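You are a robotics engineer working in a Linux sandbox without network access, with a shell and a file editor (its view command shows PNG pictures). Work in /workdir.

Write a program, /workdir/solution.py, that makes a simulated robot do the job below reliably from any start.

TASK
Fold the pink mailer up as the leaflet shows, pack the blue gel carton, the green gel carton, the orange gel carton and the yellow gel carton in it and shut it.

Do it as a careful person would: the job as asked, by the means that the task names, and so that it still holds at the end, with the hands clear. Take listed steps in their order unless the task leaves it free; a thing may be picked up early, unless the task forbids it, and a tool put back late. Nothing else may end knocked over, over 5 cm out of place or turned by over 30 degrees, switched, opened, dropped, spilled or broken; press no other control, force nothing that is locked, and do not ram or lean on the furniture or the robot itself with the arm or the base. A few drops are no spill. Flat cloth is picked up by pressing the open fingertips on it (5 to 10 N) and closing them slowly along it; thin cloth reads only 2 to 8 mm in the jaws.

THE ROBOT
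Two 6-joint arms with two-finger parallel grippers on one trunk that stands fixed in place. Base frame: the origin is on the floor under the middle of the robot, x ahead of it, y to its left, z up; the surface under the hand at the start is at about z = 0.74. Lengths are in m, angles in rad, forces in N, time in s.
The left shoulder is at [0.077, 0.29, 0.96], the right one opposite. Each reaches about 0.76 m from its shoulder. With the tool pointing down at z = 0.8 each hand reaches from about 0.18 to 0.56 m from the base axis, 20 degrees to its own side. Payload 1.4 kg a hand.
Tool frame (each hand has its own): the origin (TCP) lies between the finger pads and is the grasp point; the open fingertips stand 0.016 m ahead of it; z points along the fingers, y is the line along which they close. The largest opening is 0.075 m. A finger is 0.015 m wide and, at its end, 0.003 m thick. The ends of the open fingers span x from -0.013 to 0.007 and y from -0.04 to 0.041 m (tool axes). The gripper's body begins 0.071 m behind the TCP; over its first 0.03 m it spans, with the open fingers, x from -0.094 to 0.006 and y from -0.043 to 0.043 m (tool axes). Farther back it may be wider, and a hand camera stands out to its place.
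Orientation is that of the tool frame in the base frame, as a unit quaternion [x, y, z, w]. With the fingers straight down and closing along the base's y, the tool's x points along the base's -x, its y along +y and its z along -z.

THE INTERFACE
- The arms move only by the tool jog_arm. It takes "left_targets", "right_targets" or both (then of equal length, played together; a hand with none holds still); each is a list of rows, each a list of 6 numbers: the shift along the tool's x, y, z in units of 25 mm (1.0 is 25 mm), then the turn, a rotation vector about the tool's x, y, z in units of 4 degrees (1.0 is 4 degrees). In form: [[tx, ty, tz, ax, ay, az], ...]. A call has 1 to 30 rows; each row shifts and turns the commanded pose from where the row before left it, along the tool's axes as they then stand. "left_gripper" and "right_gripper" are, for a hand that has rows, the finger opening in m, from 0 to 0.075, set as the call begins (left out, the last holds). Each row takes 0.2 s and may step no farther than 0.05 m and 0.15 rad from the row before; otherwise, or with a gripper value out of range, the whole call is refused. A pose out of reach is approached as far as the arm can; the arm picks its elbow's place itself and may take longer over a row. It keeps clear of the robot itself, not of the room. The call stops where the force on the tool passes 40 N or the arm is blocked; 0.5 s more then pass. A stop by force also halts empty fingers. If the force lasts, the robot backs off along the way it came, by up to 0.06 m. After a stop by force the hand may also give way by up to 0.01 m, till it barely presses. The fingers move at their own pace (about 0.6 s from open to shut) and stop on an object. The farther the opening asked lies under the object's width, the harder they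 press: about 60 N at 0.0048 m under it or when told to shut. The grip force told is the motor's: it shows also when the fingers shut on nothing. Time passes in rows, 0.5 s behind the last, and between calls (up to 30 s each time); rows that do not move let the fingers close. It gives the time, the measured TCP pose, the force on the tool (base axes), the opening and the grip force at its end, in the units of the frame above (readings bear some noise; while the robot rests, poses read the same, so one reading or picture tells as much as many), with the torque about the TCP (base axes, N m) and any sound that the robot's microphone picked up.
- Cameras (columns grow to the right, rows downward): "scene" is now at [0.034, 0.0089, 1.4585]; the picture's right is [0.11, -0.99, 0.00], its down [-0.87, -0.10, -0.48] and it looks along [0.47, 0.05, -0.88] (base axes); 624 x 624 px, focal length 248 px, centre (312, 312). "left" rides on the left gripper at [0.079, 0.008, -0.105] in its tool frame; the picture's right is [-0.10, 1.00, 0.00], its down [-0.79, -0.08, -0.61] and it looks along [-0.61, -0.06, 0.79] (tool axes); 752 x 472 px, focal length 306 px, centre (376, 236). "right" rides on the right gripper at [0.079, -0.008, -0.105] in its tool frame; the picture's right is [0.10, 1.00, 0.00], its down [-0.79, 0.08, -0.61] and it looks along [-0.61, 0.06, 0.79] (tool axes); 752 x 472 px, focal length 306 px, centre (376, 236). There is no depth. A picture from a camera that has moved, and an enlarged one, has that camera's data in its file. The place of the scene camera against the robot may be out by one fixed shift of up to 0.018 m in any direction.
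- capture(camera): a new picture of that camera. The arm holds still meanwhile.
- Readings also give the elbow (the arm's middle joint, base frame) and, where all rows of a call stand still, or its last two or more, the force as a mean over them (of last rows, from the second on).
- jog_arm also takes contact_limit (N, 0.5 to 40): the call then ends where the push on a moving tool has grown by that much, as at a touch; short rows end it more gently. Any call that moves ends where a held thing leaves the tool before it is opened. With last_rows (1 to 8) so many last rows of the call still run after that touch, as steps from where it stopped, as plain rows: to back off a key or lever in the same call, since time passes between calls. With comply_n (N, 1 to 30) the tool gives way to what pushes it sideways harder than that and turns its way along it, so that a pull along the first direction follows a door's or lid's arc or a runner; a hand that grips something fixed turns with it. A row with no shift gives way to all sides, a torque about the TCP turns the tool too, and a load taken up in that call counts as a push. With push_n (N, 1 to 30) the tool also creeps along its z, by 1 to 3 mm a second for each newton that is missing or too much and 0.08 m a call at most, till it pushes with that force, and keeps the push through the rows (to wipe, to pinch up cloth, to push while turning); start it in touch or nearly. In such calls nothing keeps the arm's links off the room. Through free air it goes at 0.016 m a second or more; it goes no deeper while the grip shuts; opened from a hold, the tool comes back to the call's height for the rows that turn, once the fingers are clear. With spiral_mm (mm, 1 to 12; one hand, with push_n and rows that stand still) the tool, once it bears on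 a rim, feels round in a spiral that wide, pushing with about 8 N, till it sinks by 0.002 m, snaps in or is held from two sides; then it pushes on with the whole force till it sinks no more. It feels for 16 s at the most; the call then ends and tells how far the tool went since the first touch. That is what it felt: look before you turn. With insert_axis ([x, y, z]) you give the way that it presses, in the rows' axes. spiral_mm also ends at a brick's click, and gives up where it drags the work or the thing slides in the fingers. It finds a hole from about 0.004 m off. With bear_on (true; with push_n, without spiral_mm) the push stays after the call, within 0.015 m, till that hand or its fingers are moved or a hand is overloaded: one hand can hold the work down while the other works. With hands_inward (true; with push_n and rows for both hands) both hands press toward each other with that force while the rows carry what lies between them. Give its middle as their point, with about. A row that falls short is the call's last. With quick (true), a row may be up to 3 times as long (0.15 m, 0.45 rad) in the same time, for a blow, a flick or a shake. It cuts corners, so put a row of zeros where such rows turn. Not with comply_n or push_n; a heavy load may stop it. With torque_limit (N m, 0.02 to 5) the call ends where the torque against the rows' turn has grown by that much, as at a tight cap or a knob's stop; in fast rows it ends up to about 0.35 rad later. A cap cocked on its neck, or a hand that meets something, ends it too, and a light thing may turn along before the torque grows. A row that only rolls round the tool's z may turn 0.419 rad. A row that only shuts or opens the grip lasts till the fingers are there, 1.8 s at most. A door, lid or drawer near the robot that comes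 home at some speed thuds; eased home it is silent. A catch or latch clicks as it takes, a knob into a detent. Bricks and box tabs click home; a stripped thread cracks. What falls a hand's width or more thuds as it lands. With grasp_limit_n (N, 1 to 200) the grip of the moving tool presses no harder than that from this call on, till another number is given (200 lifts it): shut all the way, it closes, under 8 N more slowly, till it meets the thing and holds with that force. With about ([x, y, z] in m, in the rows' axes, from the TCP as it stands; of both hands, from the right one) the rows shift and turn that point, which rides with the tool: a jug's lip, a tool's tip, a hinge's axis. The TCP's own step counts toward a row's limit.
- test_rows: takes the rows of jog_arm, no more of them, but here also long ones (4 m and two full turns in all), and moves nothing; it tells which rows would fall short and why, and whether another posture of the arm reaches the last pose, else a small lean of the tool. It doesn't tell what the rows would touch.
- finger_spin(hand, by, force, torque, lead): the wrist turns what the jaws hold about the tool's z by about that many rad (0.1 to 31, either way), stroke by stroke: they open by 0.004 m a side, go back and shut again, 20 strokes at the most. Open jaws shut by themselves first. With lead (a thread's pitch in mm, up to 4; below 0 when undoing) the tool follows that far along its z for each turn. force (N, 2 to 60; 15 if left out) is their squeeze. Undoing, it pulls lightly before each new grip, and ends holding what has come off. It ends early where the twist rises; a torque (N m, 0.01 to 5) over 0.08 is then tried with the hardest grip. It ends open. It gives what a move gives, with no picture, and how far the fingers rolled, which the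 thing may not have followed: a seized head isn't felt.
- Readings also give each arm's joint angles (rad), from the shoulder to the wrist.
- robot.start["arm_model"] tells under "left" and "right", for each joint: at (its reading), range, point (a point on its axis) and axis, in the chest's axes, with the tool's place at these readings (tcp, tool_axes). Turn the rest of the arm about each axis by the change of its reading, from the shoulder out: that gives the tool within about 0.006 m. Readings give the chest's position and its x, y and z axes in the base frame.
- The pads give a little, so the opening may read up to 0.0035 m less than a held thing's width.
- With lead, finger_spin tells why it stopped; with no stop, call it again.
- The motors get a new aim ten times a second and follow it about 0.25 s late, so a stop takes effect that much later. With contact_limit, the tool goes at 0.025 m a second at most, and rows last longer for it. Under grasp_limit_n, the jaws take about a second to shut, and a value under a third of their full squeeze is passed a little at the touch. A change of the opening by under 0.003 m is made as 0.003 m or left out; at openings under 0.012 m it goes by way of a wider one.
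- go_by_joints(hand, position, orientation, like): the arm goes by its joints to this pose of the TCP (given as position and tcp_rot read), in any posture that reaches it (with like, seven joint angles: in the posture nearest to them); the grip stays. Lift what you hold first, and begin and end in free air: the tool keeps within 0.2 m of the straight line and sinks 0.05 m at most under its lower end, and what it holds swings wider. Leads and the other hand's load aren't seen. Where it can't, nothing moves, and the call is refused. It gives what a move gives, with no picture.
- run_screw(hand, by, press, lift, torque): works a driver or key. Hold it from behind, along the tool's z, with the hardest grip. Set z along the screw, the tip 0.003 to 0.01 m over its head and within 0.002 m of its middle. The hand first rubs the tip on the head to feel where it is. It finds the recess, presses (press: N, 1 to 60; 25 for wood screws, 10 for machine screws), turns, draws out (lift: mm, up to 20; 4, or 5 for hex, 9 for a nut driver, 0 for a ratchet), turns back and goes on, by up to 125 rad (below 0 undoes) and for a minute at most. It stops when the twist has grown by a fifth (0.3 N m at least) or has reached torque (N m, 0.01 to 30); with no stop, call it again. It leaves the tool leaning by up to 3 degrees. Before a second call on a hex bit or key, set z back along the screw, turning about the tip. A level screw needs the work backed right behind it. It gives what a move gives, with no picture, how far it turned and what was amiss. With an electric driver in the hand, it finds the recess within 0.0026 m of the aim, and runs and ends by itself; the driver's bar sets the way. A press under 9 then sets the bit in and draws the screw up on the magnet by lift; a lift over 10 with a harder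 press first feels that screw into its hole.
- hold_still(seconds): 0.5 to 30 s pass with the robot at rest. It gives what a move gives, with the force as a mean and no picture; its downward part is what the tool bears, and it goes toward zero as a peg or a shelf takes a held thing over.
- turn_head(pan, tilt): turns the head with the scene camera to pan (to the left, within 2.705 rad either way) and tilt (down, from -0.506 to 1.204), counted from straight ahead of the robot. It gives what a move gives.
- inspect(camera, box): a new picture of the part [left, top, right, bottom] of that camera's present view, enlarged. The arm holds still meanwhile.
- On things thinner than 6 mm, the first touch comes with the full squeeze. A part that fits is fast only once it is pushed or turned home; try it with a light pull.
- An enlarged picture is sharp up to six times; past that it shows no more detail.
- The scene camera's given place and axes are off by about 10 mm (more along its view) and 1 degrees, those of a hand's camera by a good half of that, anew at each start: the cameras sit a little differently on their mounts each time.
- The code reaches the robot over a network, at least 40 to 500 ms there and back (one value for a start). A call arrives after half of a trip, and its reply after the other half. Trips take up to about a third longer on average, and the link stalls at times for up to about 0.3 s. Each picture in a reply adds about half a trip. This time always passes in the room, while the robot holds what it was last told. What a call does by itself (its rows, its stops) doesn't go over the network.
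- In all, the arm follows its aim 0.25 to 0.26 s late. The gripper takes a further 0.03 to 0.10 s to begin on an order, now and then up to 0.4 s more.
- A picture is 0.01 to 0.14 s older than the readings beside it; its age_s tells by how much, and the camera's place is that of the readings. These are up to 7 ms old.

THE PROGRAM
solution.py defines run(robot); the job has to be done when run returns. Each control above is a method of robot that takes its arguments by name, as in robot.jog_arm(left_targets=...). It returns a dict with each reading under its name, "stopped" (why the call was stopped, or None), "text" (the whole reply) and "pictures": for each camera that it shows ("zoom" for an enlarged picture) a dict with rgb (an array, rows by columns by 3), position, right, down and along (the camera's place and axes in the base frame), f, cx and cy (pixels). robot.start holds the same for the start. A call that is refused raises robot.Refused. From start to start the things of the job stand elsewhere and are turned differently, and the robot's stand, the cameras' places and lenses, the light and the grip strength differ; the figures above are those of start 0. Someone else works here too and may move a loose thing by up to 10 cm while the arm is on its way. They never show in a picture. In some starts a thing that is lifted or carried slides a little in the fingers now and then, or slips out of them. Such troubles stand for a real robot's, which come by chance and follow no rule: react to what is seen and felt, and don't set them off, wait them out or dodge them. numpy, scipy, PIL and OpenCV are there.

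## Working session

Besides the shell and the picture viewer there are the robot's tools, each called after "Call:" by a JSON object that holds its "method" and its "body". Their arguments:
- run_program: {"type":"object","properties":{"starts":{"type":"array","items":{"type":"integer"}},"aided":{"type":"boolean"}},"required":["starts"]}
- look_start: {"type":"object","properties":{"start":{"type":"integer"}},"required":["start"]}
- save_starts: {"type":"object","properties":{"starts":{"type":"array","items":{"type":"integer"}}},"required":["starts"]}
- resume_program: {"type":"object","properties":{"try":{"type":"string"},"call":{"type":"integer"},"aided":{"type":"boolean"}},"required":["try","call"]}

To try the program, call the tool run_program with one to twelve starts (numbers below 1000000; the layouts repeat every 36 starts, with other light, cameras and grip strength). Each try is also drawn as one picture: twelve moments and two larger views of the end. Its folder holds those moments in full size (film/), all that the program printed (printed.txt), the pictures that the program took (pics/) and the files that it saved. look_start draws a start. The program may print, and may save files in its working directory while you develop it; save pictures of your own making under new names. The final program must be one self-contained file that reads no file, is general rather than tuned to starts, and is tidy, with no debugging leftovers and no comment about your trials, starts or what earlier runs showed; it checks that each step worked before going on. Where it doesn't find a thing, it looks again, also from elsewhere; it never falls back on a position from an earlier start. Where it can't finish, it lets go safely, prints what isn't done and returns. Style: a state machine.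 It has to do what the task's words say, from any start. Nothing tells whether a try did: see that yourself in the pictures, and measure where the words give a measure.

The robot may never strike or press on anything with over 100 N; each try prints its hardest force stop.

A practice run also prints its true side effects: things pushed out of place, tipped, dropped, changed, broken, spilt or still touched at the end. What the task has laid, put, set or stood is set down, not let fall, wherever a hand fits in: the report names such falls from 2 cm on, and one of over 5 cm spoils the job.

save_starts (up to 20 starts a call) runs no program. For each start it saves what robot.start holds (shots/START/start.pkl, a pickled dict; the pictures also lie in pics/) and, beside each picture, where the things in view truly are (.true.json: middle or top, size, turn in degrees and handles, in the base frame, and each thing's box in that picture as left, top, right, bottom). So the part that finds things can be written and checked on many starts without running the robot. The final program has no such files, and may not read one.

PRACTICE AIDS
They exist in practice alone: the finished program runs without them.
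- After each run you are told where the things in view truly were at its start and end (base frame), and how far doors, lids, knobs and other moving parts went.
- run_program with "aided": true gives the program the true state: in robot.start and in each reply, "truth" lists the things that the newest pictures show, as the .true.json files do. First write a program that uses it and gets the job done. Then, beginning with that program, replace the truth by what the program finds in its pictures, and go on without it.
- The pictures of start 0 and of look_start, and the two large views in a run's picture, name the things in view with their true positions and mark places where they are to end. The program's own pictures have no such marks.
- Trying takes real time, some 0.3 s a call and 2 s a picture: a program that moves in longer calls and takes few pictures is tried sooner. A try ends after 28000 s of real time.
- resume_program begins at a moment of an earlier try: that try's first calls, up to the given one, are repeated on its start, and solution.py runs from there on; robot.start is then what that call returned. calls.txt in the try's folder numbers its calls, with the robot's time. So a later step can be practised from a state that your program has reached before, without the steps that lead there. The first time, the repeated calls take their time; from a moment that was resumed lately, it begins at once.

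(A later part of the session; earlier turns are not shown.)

Call:
{"method": "run_program", "body": {"starts": [3,6,12,17,19,22,25,28,30,32,33], "aided": true}}

```text
start 3: the program ran to its end; ended at 117 s after 58 calls; force stops 0; side effects: none; picture: runs/079_start3/film.png
truly, at the start (base frame, m): pink mailer middle [0.39, 0.106, 0.741], turned -77.0 degrees; blue gel carton middle [0.635, -0.099, 0.766], turned -144.0 degrees; pink mailer inside top [0.394, 0.107, 0.743], turned -77.0 degrees; green gel carton middle [0.674, -0.157, 0.766], turned -149.0 degrees; orange gel carton middle [0.712, -0.215, 0.766], turned -146.0 degrees; yellow gel carton middle [0.751, -0.274, 0.766], turned -150.0 degrees; pink mailer front wall middle [0.294, 0.083, 0.741], turned to 0.0 degrees (shut 90.0, open 0.0); pink mailer left front ear middle [0.265, 0.215, 0.741], turned to -0.0 degrees (shut 90.0, open 0.0); pink mailer left outer wall middle [0.358, 0.242, 0.741], turned to 0.0 degrees (shut 90.0, open 0.0); pink mailer right front ear middle [0.326, -0.048, 0.741], turned to -0.0 degrees (shut 90.0, open 0.0); pink mailer back wall middle [0.485, 0.128, 0.741], turned to -0.0 degrees (shut 90.0, open 0.0); pink mailer left wall top middle [0.35, 0.276, 0.741], turned to 0.0 degrees (shut 90.0, open 0.0); pink mailer right outer wall middle [0.422, -0.03, 0.741], turned to 0.0 degrees (shut 90.0, open 0.0); pink mailer right inner wall middle [0.437, -0.098, 0.741], turned to 0.0 degrees (shut 90.0, open 0.0); pink mailer left back ear middle [0.453, 0.259, 0.741], turned to 0.0 degrees (shut 90.0, open 0.0); pink mailer left inner wall middle [0.342, 0.309, 0.741], turned to 0.0 degrees (shut 90.0, open 0.0)
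truly, at the end (base frame, m): pink mailer middle [0.39, 0.106, 0.741], turned -77.0 degrees; blue gel carton middle [0.635, -0.099, 0.766], turned -144.0 degrees; pink mailer inside top [0.394, 0.107, 0.743], turned -77.0 degrees; green gel carton middle [0.674, -0.157, 0.766], turned -149.0 degrees; orange gel carton middle [0.712, -0.215, 0.766], turned -146.0 degrees; yellow gel carton middle [0.751, -0.274, 0.766], turned -150.0 degrees; teal face towel middle [0.287, 0.597, 0.762], its own corners [[0.302, 0.714, 0.745], [0.31, 0.58, 0.743], [0.355, 0.619, 0.753], [0.138, 0.607, 0.743]], 24% lying open; pink mailer left inner wall middle [0.342, 0.309, 0.741], turned to 0.0 degrees (shut 90.0, open 0.0); pink mailer left wall top middle [0.35, 0.276, 0.741], turned to 0.0 degrees (shut 90.0, open 0.0); pink mailer left front ear middle [0.265, 0.215, 0.741], turned to -0.0 degrees (shut 90.0, open 0.0); pink mailer left outer wall middle [0.358, 0.242, 0.741], turned to 0.0 degrees (shut 90.0, open 0.0); pink mailer left back ear middle [0.453, 0.259, 0.741], turned to 0.0 degrees (shut 90.0, open 0.0)
truly, parts that move: pink mailer front wall turns from 90 (shut) to 0 (open) degrees: 0 at the start, 0 to 0 on the way, 0 at the end; pink mailer left front ear turns from 90 (shut) to 0 (open) degrees: -0 at the start, -0 to -0 on the way, -0 at the end; pink mailer left outer wall turns from 90 (shut) to 0 (open) degrees: 0 at the start, 0 to 0 on the way, 0 at the end; pink mailer right front ear turns from 90 (shut) to 0 (open) degrees: -0 at the start, -0 to -0 on the way, -0 at the end; pink mailer back wall turns from 90 (shut) to 0 (open) degrees: -0 at the start, -0 to -0 on the way, -0 at the end; pink mailer left wall top turns from 90 (shut) to 0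 (open) degrees: 0 at the start, 0 to 0 on the way, 0 at the end; pink mailer right outer wall turns from 90 (shut) to 0 (open) degrees: 0 at the start, 0 to 0 on the way, 0 at the end; pink mailer right inner wall turns from 90 (shut) to 0 (open) degrees: 0 at the start, 0 to 0 on the way, 0 at the end
Not done: stopped in bring_in; the mailer is not shut; cartons not packed: blue, green, orange, yellow.
t 116 cpu 5 mem 238

start 6: the program ran to its end; ended at 118 s after 58 calls; force stops 0; side effects: none; picture: runs/079_start6/film.png
truly, at the start (base frame, m): pink mailer middle [0.337, 0.169, 0.741], turned -77.0 degrees; blue gel carton middle [0.553, -0.033, 0.766], turned -164.0 degrees; pink mailer inside top [0.341, 0.17, 0.743], turned -77.0 degrees; green gel carton middle [0.568, -0.101, 0.766], turned -169.0 degrees; orange gel carton middle [0.583, -0.17, 0.766], turned -166.0 degrees; yellow gel carton middle [0.599, -0.238, 0.766], turned -170.0 degrees; pink mailer front wall middle [0.242, 0.147, 0.741], turned to 0.0 degrees (shut 90.0, open 0.0); pink mailer right outer wall middle [0.369, 0.033, 0.741], turned to 0.0 degrees (shut 90.0, open 0.0); pink mailer right front ear middle [0.273, 0.016, 0.741], turned to -0.0 degrees (shut 90.0, open 0.0); pink mailer back wall middle [0.433, 0.191, 0.741], turned to -0.0 degrees (shut 90.0, open 0.0); pink mailer right wall top middle [0.377, -0.001, 0.741], turned to 0.0 degrees (shut 90.0, open 0.0); pink mailer right back ear middle [0.462, 0.06, 0.741], turned to 0.0 degrees (shut 90.0, open 0.0); pink mailer right inner wall middle [0.385, -0.035, 0.741], turned to 0.0 degrees (shut 90.0, open 0.0); pink mailer left outer wall middle [0.305, 0.305, 0.741], turned to 0.0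 degrees (shut 90.0, open 0.0); pink mailer left front ear middle [0.212, 0.278, 0.741], turned to -0.0 degrees (shut 90.0, open 0.0); pink mailer left back ear middle [0.401, 0.322, 0.741], turned to 0.0 degrees (shut 90.0, open 0.0)
truly, at the end (base frame, m): pink mailer middle [0.337, 0.169, 0.741], turned -77.0 degrees; blue gel carton middle [0.553, -0.033, 0.766], turned -164.0 degrees; pink mailer inside top [0.341, 0.17, 0.743], turned -77.0 degrees; green gel carton middle [0.568, -0.101, 0.766], turned -169.0 degrees; orange gel carton middle [0.583, -0.17, 0.766], turned -166.0 degrees; yellow gel carton middle [0.599, -0.238, 0.766], turned -170.0 degrees; teal face towel middle [0.181, 0.632, 0.762], its own corners [[0.196, 0.749, 0.745], [0.204, 0.615, 0.743], [0.249, 0.655, 0.753], [0.032, 0.642, 0.743]], 24% lying open; pink mailer left inner wall middle [0.289, 0.373, 0.741], turned to 0.0 degrees (shut 90.0, open 0.0); pink mailer left wall top middle [0.297, 0.339, 0.741], turned to 0.0 degrees (shut 90.0, open 0.0); pink mailer left front ear middle [0.212, 0.278, 0.741], turned to -0.0 degrees (shut 90.0, open 0.0); pink mailer left outer wall middle [0.305, 0.305, 0.741], turned to 0.0 degrees (shut 90.0, open 0.0); pink mailer left back ear middle [0.401, 0.322, 0.741], turned to 0.0 degrees (shut 90.0, open 0.0); pink mailer front wall middle [0.242, 0.147, 0.741], turned to 0.0 degrees (shut 90.0, open 0.0); pink mailer left lid wing middle [0.501, 0.331, 0.741], turned to 0.0 degrees (shut 90.0, open 0.0)
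truly, parts that move: pink mailer front wall turns from 90 (shut) to 0 (open) degrees: 0 at the start, 0 to 0 on the way, 0 at the end; pink mailer right outer wall turns from 90 (shut) to 0 (open) degrees: 0 at the start, 0 to 0 on the way, 0 at the end; pink mailer right front ear turns from 90 (shut) to 0 (open) degrees: -0 at the start, -0 to -0 on the way, -0 at the end; pink mailer back wall turns from 90 (shut) to 0 (open) degrees: -0 at the start, -0 to -0 on the way, -0 at the end; pink mailer right wall top turns from 90 (shut) to 0 (open) degrees: 0 at the start, 0 to 0 on the way, 0 at the end; pink mailer right back ear turns from 90 (shut) to 0 (open) degrees: 0 at the start, 0 to 0 on the way, 0 at the end; pink mailer right inner wall turns from 90 (shut) to 0 (open) degrees: 0 at the start, 0 to 0 on the way, 0 at the end; pink mailer left outer wall turns from 90 (shut) to 0 (open) degrees: 0 at the start, 0 to 0 on the way, 0 at the end
Not done: stopped in bring_in; the mailer is not shut; cartons not packed: blue, green, orange, yellow.
t 118 cpu 5 mem 238

start 12: the program ran to its end; ended at 117 s after 59 calls; force stops 0; side effects: none; picture: runs/079_start12/film.png
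truly, at the start (base frame, m): pink mailer middle [0.347, 0.083, 0.741], turned -59.0 degrees; blue gel carton middle [0.571, -0.142, 0.766], turned -30.0 degrees; pink mailer inside top [0.35, 0.085, 0.743], turned -59.0 degrees; green gel carton middle [0.609, -0.083, 0.766], turned -35.0 degrees; orange gel carton middle [0.648, -0.025, 0.766], turned -32.0 degrees; yellow gel carton middle [0.686, 0.034, 0.766], turned -36.0 degrees; pink mailer left back ear middle [0.361, 0.248, 0.741], turned to 0.0 degrees (shut 90.0, open 0.0); pink mailer left outer wall middle [0.275, 0.204, 0.741], turned to 0.0 degrees (shut 90.0, open 0.0); pink mailer back wall middle [0.431, 0.133, 0.741], turned to -0.0 degrees (shut 90.0, open 0.0); pink mailer right front ear middle [0.332, -0.082, 0.741], turned to -0.0 degrees (shut 90.0, open 0.0); pink mailer left wall top middle [0.258, 0.234, 0.741], turned to 0.0 degrees (shut 90.0, open 0.0); pink mailer right inner wall middle [0.453, -0.097, 0.741], turned to 0.0 degrees (shut 90.0, open 0.0); pink mailer right wall top middle [0.435, -0.068, 0.741], turned to 0.0 degrees (shut 90.0, open 0.0); pink mailer left inner wall middle [0.24, 0.263, 0.741], turned to 0.0 degrees (shut 90.0, open 0.0); pink mailer left lid wing middle [0.454, 0.286, 0.741], turned to 0.0 degrees (shut 90.0, open 0.0); pink mailer right outer wall middle [0.418, -0.038, 0.741], turned to 0.0 degrees (shut 90.0, open 0.0)
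truly, at the end (base frame, m): pink mailer middle [0.347, 0.083, 0.741], turned -59.0 degrees; blue gel carton middle [0.571, -0.142, 0.766], turned -30.0 degrees; pink mailer inside top [0.35, 0.085, 0.743], turned -59.0 degrees; green gel carton middle [0.609, -0.083, 0.766], turned -35.0 degrees; orange gel carton middle [0.648, -0.025, 0.766], turned -32.0 degrees; yellow gel carton middle [0.686, 0.034, 0.766], turned -36.0 degrees; teal face towel middle [0.217, 0.597, 0.762], its own corners [[0.231, 0.714, 0.745], [0.24, 0.58, 0.743], [0.285, 0.619, 0.753], [0.067, 0.607, 0.743]], 24% lying open; pink mailer left inner wall middle [0.24, 0.263, 0.741], turned to 0.0 degrees (shut 90.0, open 0.0); pink mailer left wall top middle [0.258, 0.234, 0.741], turned to 0.0 degrees (shut 90.0, open 0.0); pink mailer left outer wall middle [0.275, 0.204, 0.741], turned to 0.0 degrees (shut 90.0, open 0.0); pink mailer left back ear middle [0.361, 0.248, 0.741], turned to 0.0 degrees (shut 90.0, open 0.0); pink mailer left front ear middle [0.195, 0.15, 0.741], turned to -0.0 degrees (shut 90.0, open 0.0)
truly, parts that move: pink mailer left back ear turns from 90 (shut) to 0 (open) degrees: 0 at the start, 0 to 0 on the way, 0 at the end; pink mailer left outer wall turns from 90 (shut) to 0 (open) degrees: 0 at the start, 0 to 0 on the way, 0 at the end; pink mailer back wall turns from 90 (shut) to 0 (open) degrees: -0 at the start, -0 to -0 on the way, -0 at the end; pink mailer right front ear turns from 90 (shut) to 0 (open) degrees: -0 at the start, -0 to -0 on the way, -0 at the end; pink mailer left wall top turns from 90 (shut) to 0 (open) degrees: 0 at the start, 0 to 0 on the way, 0 at the end; pink mailer right inner wall turns from 90 (shut) to 0 (open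) degrees: 0 at the start, 0 to 0 on the way, 0 at the end; pink mailer right wall top turns from 90 (shut) to 0 (open) degrees: 0 at the start, 0 to 0 on the way, 0 at the end; pink mailer left inner wall turns from 90 (shut) to 0 (open) degrees: 0 at the start, 0 to 0 on the way, 0 at the end
Not done: stopped in bring_in; the mailer is not shut; cartons not packed: blue, green, orange, yellow.
t 117 cpu 5 mem 235

start 17: the program ran to its end; ended at 110 s after 61 calls; force stops 0; side effects: none; picture: runs/079_start17/film.png
truly, at the start (base frame, m): pink mailer middle [0.324, 0.141, 0.741], turned -77.0 degrees; blue gel carton middle [0.698, 0.041, 0.766], turned 172.0 degrees; pink mailer inside top [0.328, 0.142, 0.743], turned -77.0 degrees; green gel carton middle [0.685, -0.028, 0.766], turned 167.0 degrees; orange gel carton middle [0.672, -0.097, 0.766], turned 170.0 degrees; yellow gel carton middle [0.659, -0.165, 0.766], turned 166.0 degrees; pink mailer right inner wall middle [0.37, -0.063, 0.741], turned to 0.0 degrees (shut 90.0, open 0.0); pink mailer right wall top middle [0.363, -0.03, 0.741], turned to 0.0 degrees (shut 90.0, open 0.0); pink mailer right outer wall middle [0.355, 0.004, 0.741], turned to 0.0 degrees (shut 90.0, open 0.0); pink mailer right front ear middle [0.26, -0.012, 0.741], turned to -0.0 degrees (shut 90.0, open 0.0); pink mailer front wall middle [0.228, 0.119, 0.741], turned to 0.0 degrees (shut 90.0, open 0.0); pink mailer right back ear middle [0.448, 0.031, 0.741], turned to 0.0 degrees (shut 90.0, open 0.0); pink mailer left outer wall middle [0.292, 0.277, 0.741], turned to 0.0 degrees (shut 90.0, open 0.0); pink mailer back wall middle [0.419, 0.163, 0.741], turned to -0.0 degrees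 (shut 90.0, open 0.0); pink mailer left front ear middle [0.199, 0.251, 0.741], turned to -0.0 degrees (shut 90.0, open 0.0); pink mailer left wall top middle [0.285, 0.311, 0.741], turned to 0.0 degrees (shut 90.0, open 0.0)
truly, at the end (base frame, m): pink mailer middle [0.324, 0.141, 0.741], turned -77.0 degrees; blue gel carton middle [0.698, 0.041, 0.766], turned 172.0 degrees; pink mailer inside top [0.328, 0.142, 0.743], turned -77.0 degrees; green gel carton middle [0.685, -0.028, 0.766], turned 167.0 degrees; orange gel carton middle [0.672, -0.097, 0.766], turned 170.0 degrees; yellow gel carton middle [0.659, -0.165, 0.766], turned 166.0 degrees; teal face towel middle [0.181, 0.632, 0.762], its own corners [[0.196, 0.749, 0.745], [0.204, 0.615, 0.743], [0.249, 0.655, 0.753], [0.032, 0.642, 0.743]], 24% lying open; pink mailer left inner wall middle [0.277, 0.345, 0.741], turned to 0.0 degrees (shut 90.0, open 0.0); pink mailer left wall top middle [0.285, 0.311, 0.741], turned to 0.0 degrees (shut 90.0, open 0.0); pink mailer left front ear middle [0.199, 0.251, 0.741], turned to -0.0 degrees (shut 90.0, open 0.0); pink mailer left outer wall middle [0.292, 0.277, 0.741], turned to 0.0 degrees (shut 90.0, open 0.0); pink mailer left back ear middle [0.388, 0.294, 0.741], turned to 0.0 degrees (shut 90.0, open 0.0)
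truly, parts that move: pink mailer right inner wall turns from 90 (shut) to 0 (open) degrees: 0 at the start, 0 to 0 on the way, 0 at the end; pink mailer right wall top turns from 90 (shut) to 0 (open) degrees: 0 at the start, 0 to 0 on the way, 0 at the end; pink mailer right outer wall turns from 90 (shut) to 0 (open) degrees: 0 at the start, 0 to 0 on the way, 0 at the end; pink mailer right front ear turns from 90 (shut) to 0 (open) degrees: -0 at the start, -0 to -0 on the way, -0 at the end; pink mailer front wall turns from 90 (shut) to 0 (open) degrees: 0 at the start, 0 to 0 on the way, 0 at the end; pink mailer right back ear turns from 90 (shut) to 0 (open) degrees: 0 at the start, 0 to 0 on the way, 0 at the end; pink mailer left outer wall turns from 90 (shut) to 0 (open) degrees: 0 at the start, 0 to 0 on the way, 0 at the end; pink mailer back wall turns from 90 (shut) to 0 (open) degrees: -0 at the start, -0 to -0 on the way, -0 at the end
Not done: stopped in bring_in; the mailer is not shut; cartons not packed: blue, green, orange, yellow.
t 110 cpu 5 mem 234

start 19: the program ran to its end; ended at 114 s after 59 calls; force stops 0; side effects: none; picture: runs/079_start19/film.png
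truly, at the start (base frame, m): pink mailer middle [0.305, 0.147, 0.741], turned -35.0 degrees; blue gel carton middle [0.718, -0.013, 0.766], turned 45.0 degrees; pink mailer inside top [0.308, 0.15, 0.743], turned -35.0 degrees; green gel carton middle [0.671, 0.038, 0.766], turned 40.0 degrees; orange gel carton middle [0.624, 0.09, 0.766], turned 43.0 degrees; yellow gel carton middle [0.577, 0.142, 0.766], turned 39.0 degrees; pink mailer back wall middle [0.361, 0.227, 0.741], turned to -0.0 degrees (shut 90.0, open 0.0); pink mailer left back ear middle [0.25, 0.303, 0.741], turned to 0.0 degrees (shut 90.0, open 0.0); pink mailer lid middle [0.416, 0.306, 0.741], turned to 0.0 degrees (shut 90.0, open 0.0); pink mailer left outer wall middle [0.19, 0.227, 0.741], turned to 0.0 degrees (shut 90.0, open 0.0); pink mailer left lid wing middle [0.318, 0.376, 0.741], turned to 0.0 degrees (shut 90.0, open 0.0); pink mailer right back ear middle [0.471, 0.149, 0.741], turned to 0.0 degrees (shut 90.0, open 0.0); pink mailer front wall middle [0.249, 0.066, 0.741], turned to 0.0 degrees (shut 90.0, open 0.0); pink mailer right outer wall middle [0.42, 0.067, 0.741], turned to 0.0 degrees (shut 90.0, open 0.0); pink mailer right lid wing middle [0.516, 0.239, 0.741], turned to 0.0 degrees (shut 90.0, open 0.0); pink mailer tuck flap middle [0.469, 0.382, 0.741], turned to -0.0 degrees (shut 90.0, open 0.0)
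truly, at the end (base frame, m): pink mailer middle [0.305, 0.147, 0.741], turned -35.0 degrees; blue gel carton middle [0.718, -0.013, 0.766], turned 45.0 degrees; pink mailer inside top [0.308, 0.15, 0.743], turned -35.0 degrees; green gel carton middle [0.671, 0.038, 0.766], turned 40.0 degrees; orange gel carton middle [0.624, 0.09, 0.766], turned 43.0 degrees; yellow gel carton middle [0.577, 0.142, 0.766], turned 39.0 degrees; teal face towel middle [0.146, 0.668, 0.762], its own corners [[0.16, 0.785, 0.745], [0.169, 0.65, 0.743], [0.214, 0.69, 0.753], [-0.003, 0.678, 0.743]], 24% lying open; pink mailer left lid wing middle [0.318, 0.376, 0.741], turned to 0.0 degrees (shut 90.0, open 0.0); pink mailer left back ear middle [0.25, 0.303, 0.741], turned to 0.0 degrees (shut 90.0, open 0.0); pink mailer left inner wall middle [0.134, 0.266, 0.741], turned to 0.0 degrees (shut 90.0, open 0.0); pink mailer left wall top middle [0.162, 0.247, 0.741], turned to 0.0 degrees (shut 90.0, open 0.0); pink mailer left outer wall middle [0.19, 0.227, 0.741], turned to 0.0 degrees (shut 90.0, open 0.0); pink mailer lid middle [0.416, 0.306, 0.741], turned to 0.0 degrees (shut 90.0, open 0.0); pink mailer tuck flap middle [0.469, 0.382, 0.741], turned to -0.0 degrees (shut 90.0, open 0.0); pink mailer back wall middle [0.361, 0.227, 0.741], turned to -0.0 degrees (shut 90.0, open 0.0); pink mailer left front ear middle [0.139, 0.144, 0.741], turned to -0.0 degrees (shut 90.0, open 0.0)
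truly, parts that move: pink mailer back wall turns from 90 (shut) to 0 (open) degrees: -0 at the start, -0 to -0 on the way, -0 at the end; pink mailer left back ear turns from 90 (shut) to 0 (open) degrees: 0 at the start, 0 to 0 on the way, 0 at the end; pink mailer lid turns from 90 (shut) to 0 (open) degrees: 0 at the start, 0 to 0 on the way, 0 at the end; pink mailer left outer wall turns from 90 (shut) to 0 (open) degrees: 0 at the start, 0 to 0 on the way, 0 at the end; pink mailer left lid wing turns from 90 (shut) to 0 (open) degrees: 0 at the start, 0 to 0 on the way, 0 at the end; pink mailer right back ear turns from 90 (shut) to 0 (open) degrees: 0 at the start, 0 to 0 on the way, 0 at the end; pink mailer front wall turns from 90 (shut) to 0 (open) degrees: 0 at the start, 0 to 0 on the way, 0 at the end; pink mailer right outer wall turns from 90 (shut) to 0 (open) degrees: 0 at the start, 0 to 0 on the way, 0 at the end
Not done: stopped in bring_in; the mailer is not shut; cartons not packed: blue, green, orange, yellow.
t 114 cpu 5 mem 235

start 22: the program ran to its end; ended at 105 s after 57 calls; force stops 0; side effects: none; picture: runs/079_start22/film.png
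truly, at the start (base frame, m): pink mailer middle [0.347, 0.098, 0.741], turned -69.0 degrees; blue gel carton middle [0.672, 0.002, 0.766], turned -148.0 degrees; pink mailer inside top [0.35, 0.099, 0.743], turned -69.0 degrees; green gel carton middle [0.706, -0.059, 0.766], turned -153.0 degrees; orange gel carton middle [0.739, -0.121, 0.766], turned -150.0 degrees; yellow gel carton middle [0.773, -0.182, 0.766], turned -154.0 degrees; pink mailer front wall middle [0.255, 0.063, 0.741], turned to 0.0 degrees (shut 90.0, open 0.0); pink mailer left outer wall middle [0.297, 0.229, 0.741], turned to 0.0 degrees (shut 90.0, open 0.0); pink mailer back wall middle [0.438, 0.133, 0.741], turned to -0.0 degrees (shut 90.0, open 0.0); pink mailer left front ear middle [0.208, 0.19, 0.741], turned to -0.0 degrees (shut 90.0, open 0.0); pink mailer left wall top middle [0.284, 0.261, 0.741], turned to 0.0 degrees (shut 90.0, open 0.0); pink mailer left back ear middle [0.389, 0.258, 0.741], turned to 0.0 degrees (shut 90.0, open 0.0); pink mailer right outer wall middle [0.397, -0.033, 0.741], turned to 0.0 degrees (shut 90.0, open 0.0); pink mailer right front ear middle [0.304, -0.062, 0.741], turned to -0.0 degrees (shut 90.0, open 0.0); pink mailer left inner wall middle [0.272, 0.294, 0.741], turned to 0.0 degrees (shut 90.0, open 0.0); pink mailer right back ear middle [0.485, 0.006, 0.741], turned to 0.0 degrees (shut 90.0, open 0.0)
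truly, at the end (base frame, m): pink mailer middle [0.347, 0.098, 0.741], turned -69.0 degrees; blue gel carton middle [0.672, 0.002, 0.766], turned -148.0 degrees; pink mailer inside top [0.35, 0.099, 0.743], turned -69.0 degrees; green gel carton middle [0.706, -0.059, 0.766], turned -153.0 degrees; orange gel carton middle [0.739, -0.121, 0.766], turned -150.0 degrees; yellow gel carton middle [0.773, -0.182, 0.766], turned -154.0 degrees; teal face towel middle [0.217, 0.597, 0.762], its own corners [[0.231, 0.714, 0.745], [0.24, 0.58, 0.743], [0.285, 0.619, 0.753], [0.067, 0.607, 0.743]], 24% lying open; pink mailer left inner wall middle [0.272, 0.294, 0.741], turned to 0.0 degrees (shut 90.0, open 0.0); pink mailer left wall top middle [0.284, 0.261, 0.741], turned to 0.0 degrees (shut 90.0, open 0.0); pink mailer left outer wall middle [0.297, 0.229, 0.741], turned to 0.0 degrees (shut 90.0, open 0.0); pink mailer left front ear middle [0.208, 0.19, 0.741], turned to -0.0 degrees (shut 90.0, open 0.0); pink mailer left back ear middle [0.389, 0.258, 0.741], turned to 0.0 degrees (shut 90.0, open 0.0)
truly, parts that move: pink mailer front wall turns from 90 (shut) to 0 (open) degrees: 0 at the start, 0 to 0 on the way, 0 at the end; pink mailer left outer wall turns from 90 (shut) to 0 (open) degrees: 0 at the start, 0 to 0 on the way, 0 at the end; pink mailer back wall turns from 90 (shut) to 0 (open) degrees: -0 at the start, -0 to -0 on the way, -0 at the end; pink mailer left front ear turns from 90 (shut) to 0 (open) degrees: -0 at the start, -0 to -0 on the way, -0 at the end; pink mailer left wall top turns from 90 (shut) to 0 (open) degrees: 0 at the start, 0 to 0 on the way, 0 at the end; pink mailer left back ear turns from 90 (shut) to 0 (open)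 degrees: 0 at the start, 0 to 0 on the way, 0 at the end; pink mailer right outer wall turns from 90 (shut) to 0 (open) degrees: 0 at the start, 0 to 0 on the way, 0 at the end; pink mailer right front ear turns from 90 (shut) to 0 (open) degrees: -0 at the start, -0 to -0 on the way, -0 at the end
Not done: stopped in bring_in; the mailer is not shut; cartons not packed: blue, green, orange, yellow.
t 101 cpu 5 mem 235

start 25: the program ran to its end; ended at 128 s after 62 calls; force stops 0; side effects: none; picture: runs/079_start25/film.png
truly, at the start (base frame, m): pink mailer middle [0.364, 0.073, 0.741], turned -72.0 degrees; blue gel carton middle [0.746, 0.043, 0.766], turned 143.0 degrees; pink mailer inside top [0.368, 0.074, 0.743], turned -72.0 degrees; green gel carton middle [0.701, -0.011, 0.766], turned 138.0 degrees; orange gel carton middle [0.657, -0.066, 0.766], turned 141.0 degrees; yellow gel carton middle [0.612, -0.12, 0.766], turned 137.0 degrees; pink mailer front wall middle [0.271, 0.043, 0.741], turned to 0.0 degrees (shut 90.0, open 0.0); pink mailer left outer wall middle [0.322, 0.206, 0.741], turned to 0.0 degrees (shut 90.0, open 0.0); pink mailer left front ear middle [0.231, 0.172, 0.741], turned to -0.0 degrees (shut 90.0, open 0.0); pink mailer left wall top middle [0.311, 0.239, 0.741], turned to 0.0 degrees (shut 90.0, open 0.0); pink mailer back wall middle [0.458, 0.102, 0.741], turned to -0.0 degrees (shut 90.0, open 0.0); pink mailer left inner wall middle [0.301, 0.272, 0.741], turned to 0.0 degrees (shut 90.0, open 0.0); pink mailer left back ear middle [0.416, 0.23, 0.741], turned to 0.0 degrees (shut 90.0, open 0.0); pink mailer right front ear middle [0.312, -0.085, 0.741], turned to -0.0 degrees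 (shut 90.0, open 0.0); pink mailer right outer wall middle [0.406, -0.061, 0.741], turned to 0.0 degrees (shut 90.0, open 0.0); pink mailer right inner wall middle [0.427, -0.127, 0.741], turned to 0.0 degrees (shut 90.0, open 0.0)
truly, at the end (base frame, m): pink mailer middle [0.364, 0.073, 0.741], turned -72.0 degrees; blue gel carton middle [0.746, 0.043, 0.766], turned 143.0 degrees; pink mailer inside top [0.368, 0.074, 0.743], turned -72.0 degrees; green gel carton middle [0.701, -0.011, 0.766], turned 138.0 degrees; orange gel carton middle [0.657, -0.066, 0.766], turned 141.0 degrees; yellow gel carton middle [0.612, -0.12, 0.766], turned 137.0 degrees; teal face towel middle [0.181, 0.632, 0.762], its own corners [[0.196, 0.749, 0.745], [0.204, 0.615, 0.743], [0.249, 0.655, 0.753], [0.032, 0.642, 0.743]], 24% lying open; pink mailer left inner wall middle [0.301, 0.272, 0.741], turned to 0.0 degrees (shut 90.0, open 0.0); pink mailer left wall top middle [0.311, 0.239, 0.741], turned to 0.0 degrees (shut 90.0, open 0.0); pink mailer left front ear middle [0.231, 0.172, 0.741], turned to -0.0 degrees (shut 90.0, open 0.0); pink mailer left outer wall middle [0.322, 0.206, 0.741], turned to 0.0 degrees (shut 90.0, open 0.0)
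truly, parts that move: pink mailer front wall turns from 90 (shut) to 0 (open) degrees: 0 at the start, 0 to 0 on the way, 0 at the end; pink mailer left outer wall turns from 90 (shut) to 0 (open) degrees: 0 at the start, 0 to 0 on the way, 0 at the end; pink mailer left front ear turns from 90 (shut) to 0 (open) degrees: -0 at the start, -0 to -0 on the way, -0 at the end; pink mailer left wall top turns from 90 (shut) to 0 (open) degrees: 0 at the start, 0 to 0 on the way, 0 at the end; pink mailer back wall turns from 90 (shut) to 0 (open) degrees: -0 at the start, -0 to -0 on the way, -0 at the end; pink mailer left inner wall turns from 90 (shut) to 0 (open) degrees: 0 at the start, 0 to 0 on the way, 0 at the end; pink mailer left back ear turns from 90 (shut) to 0 (open) degrees: 0 at the start, 0 to 0 on the way, 0 at the end; pink mailer right front ear turns from 90 (shut) to 0 (open) degrees: -0 at the start, -0 to -0 on the way, -0 at the end
Not done: stopped in bring_in; the mailer is not shut; cartons not packed: blue, green, orange, yellow.
t 128 cpu 6 mem 233

start 28: the program ran to its end; ended at 89 s after 58 calls; force stops 0; side effects: none; picture: runs/079_start28/film.png
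truly, at the start (base frame, m): pink mailer middle [0.33, 0.154, 0.741], turned -71.0 degrees; blue gel carton middle [0.558, -0.111, 0.766], turned -134.0 degrees; pink mailer inside top [0.334, 0.155, 0.743], turned -71.0 degrees; green gel carton middle [0.606, -0.162, 0.766], turned -139.0 degrees; orange gel carton middle [0.654, -0.213, 0.766], turned -136.0 degrees; yellow gel carton middle [0.702, -0.264, 0.766], turned -140.0 degrees; pink mailer front wall middle [0.238, 0.121, 0.741], turned to 0.0 degrees (shut 90.0, open 0.0); pink mailer right outer wall middle [0.376, 0.022, 0.741], turned to 0.0 degrees (shut 90.0, open 0.0); pink mailer right front ear middle [0.283, -0.006, 0.741], turned to -0.0 degrees (shut 90.0, open 0.0); pink mailer back wall middle [0.422, 0.186, 0.741], turned to -0.0 degrees (shut 90.0, open 0.0); pink mailer right wall top middle [0.388, -0.011, 0.741], turned to 0.0 degrees (shut 90.0, open 0.0); pink mailer right back ear middle [0.466, 0.059, 0.741], turned to 0.0 degrees (shut 90.0, open 0.0); pink mailer left outer wall middle [0.283, 0.286, 0.741], turned to 0.0 degrees (shut 90.0, open 0.0); pink mailer left front ear middle [0.194, 0.249, 0.741], turned to -0.0 degrees (shut 90.0, open 0.0); pink mailer right inner wall middle [0.399, -0.044, 0.741], turned to 0.0 degrees (shut 90.0, open 0.0); pink mailer left back ear middle [0.376, 0.313, 0.741], turned to 0.0 degrees (shut 90.0, open 0.0)
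truly, at the end (base frame, m): pink mailer middle [0.33, 0.154, 0.741], turned -71.0 degrees; blue gel carton middle [0.558, -0.111, 0.766], turned -134.0 degrees; pink mailer inside top [0.334, 0.155, 0.743], turned -71.0 degrees; green gel carton middle [0.606, -0.162, 0.766], turned -139.0 degrees; orange gel carton middle [0.654, -0.213, 0.766], turned -136.0 degrees; yellow gel carton middle [0.702, -0.264, 0.766], turned -140.0 degrees; teal face towel middle [0.252, 0.632, 0.762], its own corners [[0.266, 0.749, 0.745], [0.275, 0.615, 0.743], [0.32, 0.655, 0.753], [0.103, 0.642, 0.743]], 24% lying open; pink mailer left inner wall middle [0.261, 0.351, 0.741], turned to 0.0 degrees (shut 90.0, open 0.0); pink mailer left wall top middle [0.272, 0.319, 0.741], turned to 0.0 degrees (shut 90.0, open 0.0); pink mailer left front ear middle [0.194, 0.249, 0.741], turned to -0.0 degrees (shut 90.0, open 0.0); pink mailer left outer wall middle [0.283, 0.286, 0.741], turned to 0.0 degrees (shut 90.0, open 0.0); pink mailer left back ear middle [0.376, 0.313, 0.741], turned to 0.0 degrees (shut 90.0, open 0.0); pink mailer left lid wing middle [0.475, 0.332, 0.741], turned to 0.0 degrees (shut 90.0, open 0.0)
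truly, parts that move: pink mailer front wall turns from 90 (shut) to 0 (open) degrees: 0 at the start, 0 to 0 on the way, 0 at the end; pink mailer right outer wall turns from 90 (shut) to 0 (open) degrees: 0 at the start, 0 to 0 on the way, 0 at the end; pink mailer right front ear turns from 90 (shut) to 0 (open) degrees: -0 at the start, -0 to -0 on the way, -0 at the end; pink mailer back wall turns from 90 (shut) to 0 (open) degrees: -0 at the start, -0 to -0 on the way, -0 at the end; pink mailer right wall top turns from 90 (shut) to 0 (open) degrees: 0 at the start, 0 to 0 on the way, 0 at the end; pink mailer right back ear turns from 90 (shut) to 0 (open) degrees: 0 at the start, 0 to 0 on the way, 0 at the end; pink mailer left outer wall turns from 90 (shut) to 0 (open) degrees: 0 at the start, 0 to 0 on the way, 0 at the end; pink mailer left front ear turns from 90 (shut) to 0 (open) degrees: -0 at the start, -0 to -0 on the way, -0 at the end
Not done: stopped in bring_in; the mailer is not shut; cartons not packed: blue, green, orange, yellow.
t 89 cpu 5 mem 238

start 30: the program ran to its end; ended at 110 s after 56 calls; force stops 0; side effects: none; picture: runs/079_start30/film.png
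truly, at the start (base frame, m): pink mailer middle [0.259, 0.226, 0.741], turned -45.0 degrees; blue gel carton middle [0.622, -0.083, 0.766], turned 94.0 degrees; pink mailer inside top [0.262, 0.229, 0.743], turned -45.0 degrees; green gel carton middle [0.552, -0.085, 0.766], turned 89.0 degrees; orange gel carton middle [0.482, -0.086, 0.766], turned 92.0 degrees; yellow gel carton middle [0.412, -0.088, 0.766], turned 88.0 degrees; pink mailer front wall middle [0.19, 0.157, 0.741], turned to 0.0 degrees (shut 90.0, open 0.0); pink mailer right outer wall middle [0.358, 0.127, 0.741], turned to 0.0 degrees (shut 90.0, open 0.0); pink mailer right front ear middle [0.286, 0.062, 0.741], turned to -0.0 degrees (shut 90.0, open 0.0); pink mailer right wall top middle [0.383, 0.102, 0.741], turned to 0.0 degrees (shut 90.0, open 0.0); pink mailer back wall middle [0.329, 0.295, 0.741], turned to -0.0 degrees (shut 90.0, open 0.0); pink mailer right back ear middle [0.423, 0.199, 0.741], turned to 0.0 degrees (shut 90.0, open 0.0); pink mailer right inner wall middle [0.407, 0.078, 0.741], turned to 0.0 degrees (shut 90.0, open 0.0); pink mailer left outer wall middle [0.16, 0.325, 0.741], turned to 0.0 degrees (shut 90.0, open 0.0); carton board middle [0.517, -0.085, 0.744], turned 91.0 degrees; pink mailer left back ear middle [0.232, 0.39, 0.741], turned to 0.0 degrees (shut 90.0, open 0.0)
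truly, at the end (base frame, m): pink mailer middle [0.259, 0.226, 0.741], turned -45.0 degrees; blue gel carton middle [0.622, -0.083, 0.766], turned 94.0 degrees; pink mailer inside top [0.262, 0.229, 0.743], turned -45.0 degrees; green gel carton middle [0.552, -0.085, 0.766], turned 89.0 degrees; orange gel carton middle [0.482, -0.086, 0.766], turned 92.0 degrees; yellow gel carton middle [0.412, -0.088, 0.766], turned 88.0 degrees; pink mailer left inner wall middle [0.111, 0.374, 0.741], turned to 0.0 degrees (shut 90.0, open 0.0); teal face towel middle [0.11, 0.703, 0.762], its own corners [[0.125, 0.82, 0.745], [0.134, 0.686, 0.743], [0.179, 0.725, 0.753], [-0.039, 0.713, 0.743]], 24% lying open; pink mailer left back ear middle [0.232, 0.39, 0.741], turned to 0.0 degrees (shut 90.0, open 0.0); pink mailer left wall top middle [0.136, 0.349, 0.741], turned to 0.0 degrees (shut 90.0, open 0.0); pink mailer left outer wall middle [0.16, 0.325, 0.741], turned to 0.0 degrees (shut 90.0, open 0.0); pink mailer left lid wing middle [0.313, 0.45, 0.741], turned to 0.0 degrees (shut 90.0, open 0.0); pink mailer back wall middle [0.329, 0.295, 0.741], turned to -0.0 degrees (shut 90.0, open 0.0); pink mailer lid middle [0.397, 0.363, 0.741], turned to 0.0 degrees (shut 90.0, open 0.0); pink mailer tuck flap middle [0.462, 0.429, 0.741], turned to -0.0 degrees (shut 90.0, open 0.0); pink mailer front wall middle [0.19, 0.157, 0.741], turned to 0.0 degrees (shut 90.0, open 0.0)
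truly, parts that move: pink mailer front wall turns from 90 (shut) to 0 (open) degrees: 0 at the start, 0 to 0 on the way, 0 at the end; pink mailer right outer wall turns from 90 (shut) to 0 (open) degrees: 0 at the start, 0 to 0 on the way, 0 at the end; pink mailer right front ear turns from 90 (shut) to 0 (open) degrees: -0 at the start, -0 to -0 on the way, -0 at the end; pink mailer right wall top turns from 90 (shut) to 0 (open) degrees: 0 at the start, 0 to 0 on the way, 0 at the end; pink mailer back wall turns from 90 (shut) to 0 (open) degrees: -0 at the start, -0 to -0 on the way, -0 at the end; pink mailer right back ear turns from 90 (shut) to 0 (open) degrees: 0 at the start, 0 to 0 on the way, 0 at the end; pink mailer right inner wall turns from 90 (shut) to 0 (open) degrees: 0 at the start, 0 to 0 on the way, 0 at the end; pink mailer left outer wall turns from 90 (shut) to 0 (open) degrees: 0 at the start, 0 to 0 on the way, 0 at the end
Not done: stopped in bring_in; the mailer is not shut; cartons not packed: blue, green, orange, yellow.
t 106 cpu 5 mem 236

start 32: the program ran to its end; ended at 121 s after 60 calls; force stops 0; side effects: none; picture: runs/079_start32/film.png
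truly, at the start (base frame, m): pink mailer middle [0.306, 0.103, 0.741], turned -58.0 degrees; blue gel carton middle [0.554, -0.083, 0.766], turned -47.0 degrees; pink mailer inside top [0.31, 0.105, 0.743], turned -58.0 degrees; green gel carton middle [0.608, -0.039, 0.766], turned -52.0 degrees; orange gel carton middle [0.661, 0.006, 0.766], turned -49.0 degrees; yellow gel carton middle [0.715, 0.051, 0.766], turned -53.0 degrees; pink mailer back wall middle [0.39, 0.155, 0.741], turned to -0.0 degrees (shut 90.0, open 0.0); pink mailer right front ear middle [0.296, -0.063, 0.741], turned to -0.0 degrees (shut 90.0, open 0.0); pink mailer right wall top middle [0.399, -0.045, 0.741], turned to 0.0 degrees (shut 90.0, open 0.0); pink mailer right inner wall middle [0.417, -0.074, 0.741], turned to 0.0 degrees (shut 90.0, open 0.0); pink mailer left back ear middle [0.317, 0.269, 0.741], turned to 0.0 degrees (shut 90.0, open 0.0); pink mailer right outer wall middle [0.381, -0.016, 0.741], turned to 0.0 degrees (shut 90.0, open 0.0); pink mailer lid middle [0.471, 0.206, 0.741], turned to 0.0 degrees (shut 90.0, open 0.0); pink mailer left outer wall middle [0.232, 0.222, 0.741], turned to 0.0 degrees (shut 90.0, open 0.0); pink mailer left lid wing middle [0.409, 0.309, 0.741], turned to 0.0 degrees (shut 90.0, open 0.0); pink mailer right back ear middle [0.46, 0.04, 0.741], turned to 0.0 degrees (shut 90.0, open 0.0)
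truly, at the end (base frame, m): pink mailer middle [0.306, 0.103, 0.741], turned -58.0 degrees; blue gel carton middle [0.554, -0.083, 0.766], turned -47.0 degrees; pink mailer inside top [0.31, 0.105, 0.743], turned -58.0 degrees; green gel carton middle [0.608, -0.039, 0.766], turned -52.0 degrees; orange gel carton middle [0.661, 0.006, 0.766], turned -49.0 degrees; yellow gel carton middle [0.715, 0.051, 0.766], turned -53.0 degrees; teal face towel middle [0.181, 0.632, 0.762], its own corners [[0.196, 0.749, 0.745], [0.204, 0.615, 0.743], [0.249, 0.655, 0.753], [0.032, 0.642, 0.743]], 24% lying open; pink mailer left inner wall middle [0.196, 0.281, 0.741], turned to 0.0 degrees (shut 90.0, open 0.0); pink mailer left wall top middle [0.214, 0.251, 0.741], turned to 0.0 degrees (shut 90.0, open 0.0); pink mailer left back ear middle [0.317, 0.269, 0.741], turned to 0.0 degrees (shut 90.0, open 0.0); pink mailer left outer wall middle [0.232, 0.222, 0.741], turned to 0.0 degrees (shut 90.0, open 0.0); pink mailer left lid wing middle [0.409, 0.309, 0.741], turned to 0.0 degrees (shut 90.0, open 0.0); pink mailer left front ear middle [0.153, 0.166, 0.741], turned to -0.0 degrees (shut 90.0, open 0.0)
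truly, parts that move: pink mailer back wall turns from 90 (shut) to 0 (open) degrees: -0 at the start, -0 to -0 on the way, -0 at the end; pink mailer right front ear turns from 90 (shut) to 0 (open) degrees: -0 at the start, -0 to -0 on the way, -0 at the end; pink mailer right wall top turns from 90 (shut) to 0 (open) degrees: 0 at the start, 0 to 0 on the way, 0 at the end; pink mailer right inner wall turns from 90 (shut) to 0 (open) degrees: 0 at the start, 0 to 0 on the way, 0 at the end; pink mailer left back ear turns from 90 (shut) to 0 (open) degrees: 0 at the start, 0 to 0 on the way, 0 at the end; pink mailer right outer wall turns from 90 (shut) to 0 (open) degrees: 0 at the start, 0 to 0 on the way, 0 at the end; pink mailer lid turns from 90 (shut) to 0 (open) degrees: 0 at the start, 0 to 0 on the way, 0 at the end; pink mailer left outer wall turns from 90 (shut) to 0 (open) degrees: 0 at the start, 0 to 0 on the way, 0 at the end
Not done: stopped in bring_in; the mailer is not shut; cartons not packed: blue, green, orange, yellow.
t 121 cpu 5 mem 237

start 33: the program ran to its end; ended at 112 s after 56 calls; force stops 0; side effects: none; picture: runs/079_start33/film.png
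truly, at the start (base frame, m): pink mailer middle [0.334, 0.172, 0.741], turned -74.0 degrees; blue gel carton middle [0.645, 0.02, 0.766], turned 135.0 degrees; pink mailer inside top [0.338, 0.173, 0.743], turned -74.0 degrees; green gel carton middle [0.592, -0.026, 0.766], turned 130.0 degrees; orange gel carton middle [0.54, -0.073, 0.766], turned 133.0 degrees; yellow gel carton middle [0.488, -0.119, 0.766], turned 129.0 degrees; pink mailer right inner wall middle [0.393, -0.029, 0.741], turned to 0.0 degrees (shut 90.0, open 0.0); pink mailer right front ear middle [0.279, 0.015, 0.741], turned to -0.0 degrees (shut 90.0, open 0.0); pink mailer right wall top middle [0.383, 0.004, 0.741], turned to 0.0 degrees (shut 90.0, open 0.0); pink mailer front wall middle [0.24, 0.144, 0.741], turned to 0.0 degrees (shut 90.0, open 0.0); pink mailer right outer wall middle [0.373, 0.037, 0.741], turned to 0.0 degrees (shut 90.0, open 0.0); pink mailer left front ear middle [0.203, 0.274, 0.741], turned to -0.0 degrees (shut 90.0, open 0.0); pink mailer left outer wall middle [0.295, 0.306, 0.741], turned to 0.0 degrees (shut 90.0, open 0.0); pink mailer back wall middle [0.428, 0.199, 0.741], turned to -0.0 degrees (shut 90.0, open 0.0); pink mailer left wall top middle [0.285, 0.339, 0.741], turned to 0.0 degrees (shut 90.0, open 0.0); pink mailer left back ear middle [0.389, 0.328, 0.741], turned to 0.0 degrees (shut 90.0, open 0.0)
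truly, at the end (base frame, m): pink mailer middle [0.334, 0.172, 0.741], turned -74.0 degrees; blue gel carton middle [0.645, 0.02, 0.766], turned 135.0 degrees; pink mailer inside top [0.338, 0.173, 0.743], turned -74.0 degrees; green gel carton middle [0.592, -0.026, 0.766], turned 130.0 degrees; orange gel carton middle [0.54, -0.073, 0.766], turned 133.0 degrees; yellow gel carton middle [0.488, -0.119, 0.766], turned 129.0 degrees; teal face towel middle [0.181, 0.632, 0.762], its own corners [[0.196, 0.749, 0.745], [0.204, 0.615, 0.743], [0.249, 0.655, 0.753], [0.032, 0.642, 0.743]], 24% lying open; pink mailer left inner wall middle [0.276, 0.372, 0.741], turned to 0.0 degrees (shut 90.0, open 0.0); pink mailer left wall top middle [0.285, 0.339, 0.741], turned to 0.0 degrees (shut 90.0, open 0.0); pink mailer left front ear middle [0.203, 0.274, 0.741], turned to -0.0 degrees (shut 90.0, open 0.0); pink mailer left outer wall middle [0.295, 0.306, 0.741], turned to 0.0 degrees (shut 90.0, open 0.0); pink mailer left back ear middle [0.389, 0.328, 0.741], turned to 0.0 degrees (shut 90.0, open 0.0); pink mailer front wall middle [0.24, 0.144, 0.741], turned to 0.0 degrees (shut 90.0, open 0.0)
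truly, parts that move: pink mailer right inner wall turns from 90 (shut) to 0 (open) degrees: 0 at the start, 0 to 0 on the way, 0 at the end; pink mailer right front ear turns from 90 (shut) to 0 (open) degrees: -0 at the start, -0 to -0 on the way, -0 at the end; pink mailer right wall top turns from 90 (shut) to 0 (open) degrees: 0 at the start, 0 to 0 on the way, 0 at the end; pink mailer front wall turns from 90 (shut) to 0 (open) degrees: 0 at the start, 0 to 0 on the way, 0 at the end; pink mailer right outer wall turns from 90 (shut) to 0 (open) degrees: 0 at the start, 0 to 0 on the way, 0 at the end; pink mailer left front ear turns from 90 (shut) to 0 (open) degrees: -0 at the start, -0 to -0 on the way, -0 at the end; pink mailer left outer wall turns from 90 (shut) to 0 (open) degrees: 0 at the start, 0 to 0 on the way, 0 at the end; pink mailer back wall turns from 90 (shut) to 0 (open) degrees: -0 at the start, -0 to -0 on the way, -0 at the end
Not done: stopped in bring_in; the mailer is not shut; cartons not packed: blue, green, orange, yellow.
t 107 cpu 5 mem 237
```

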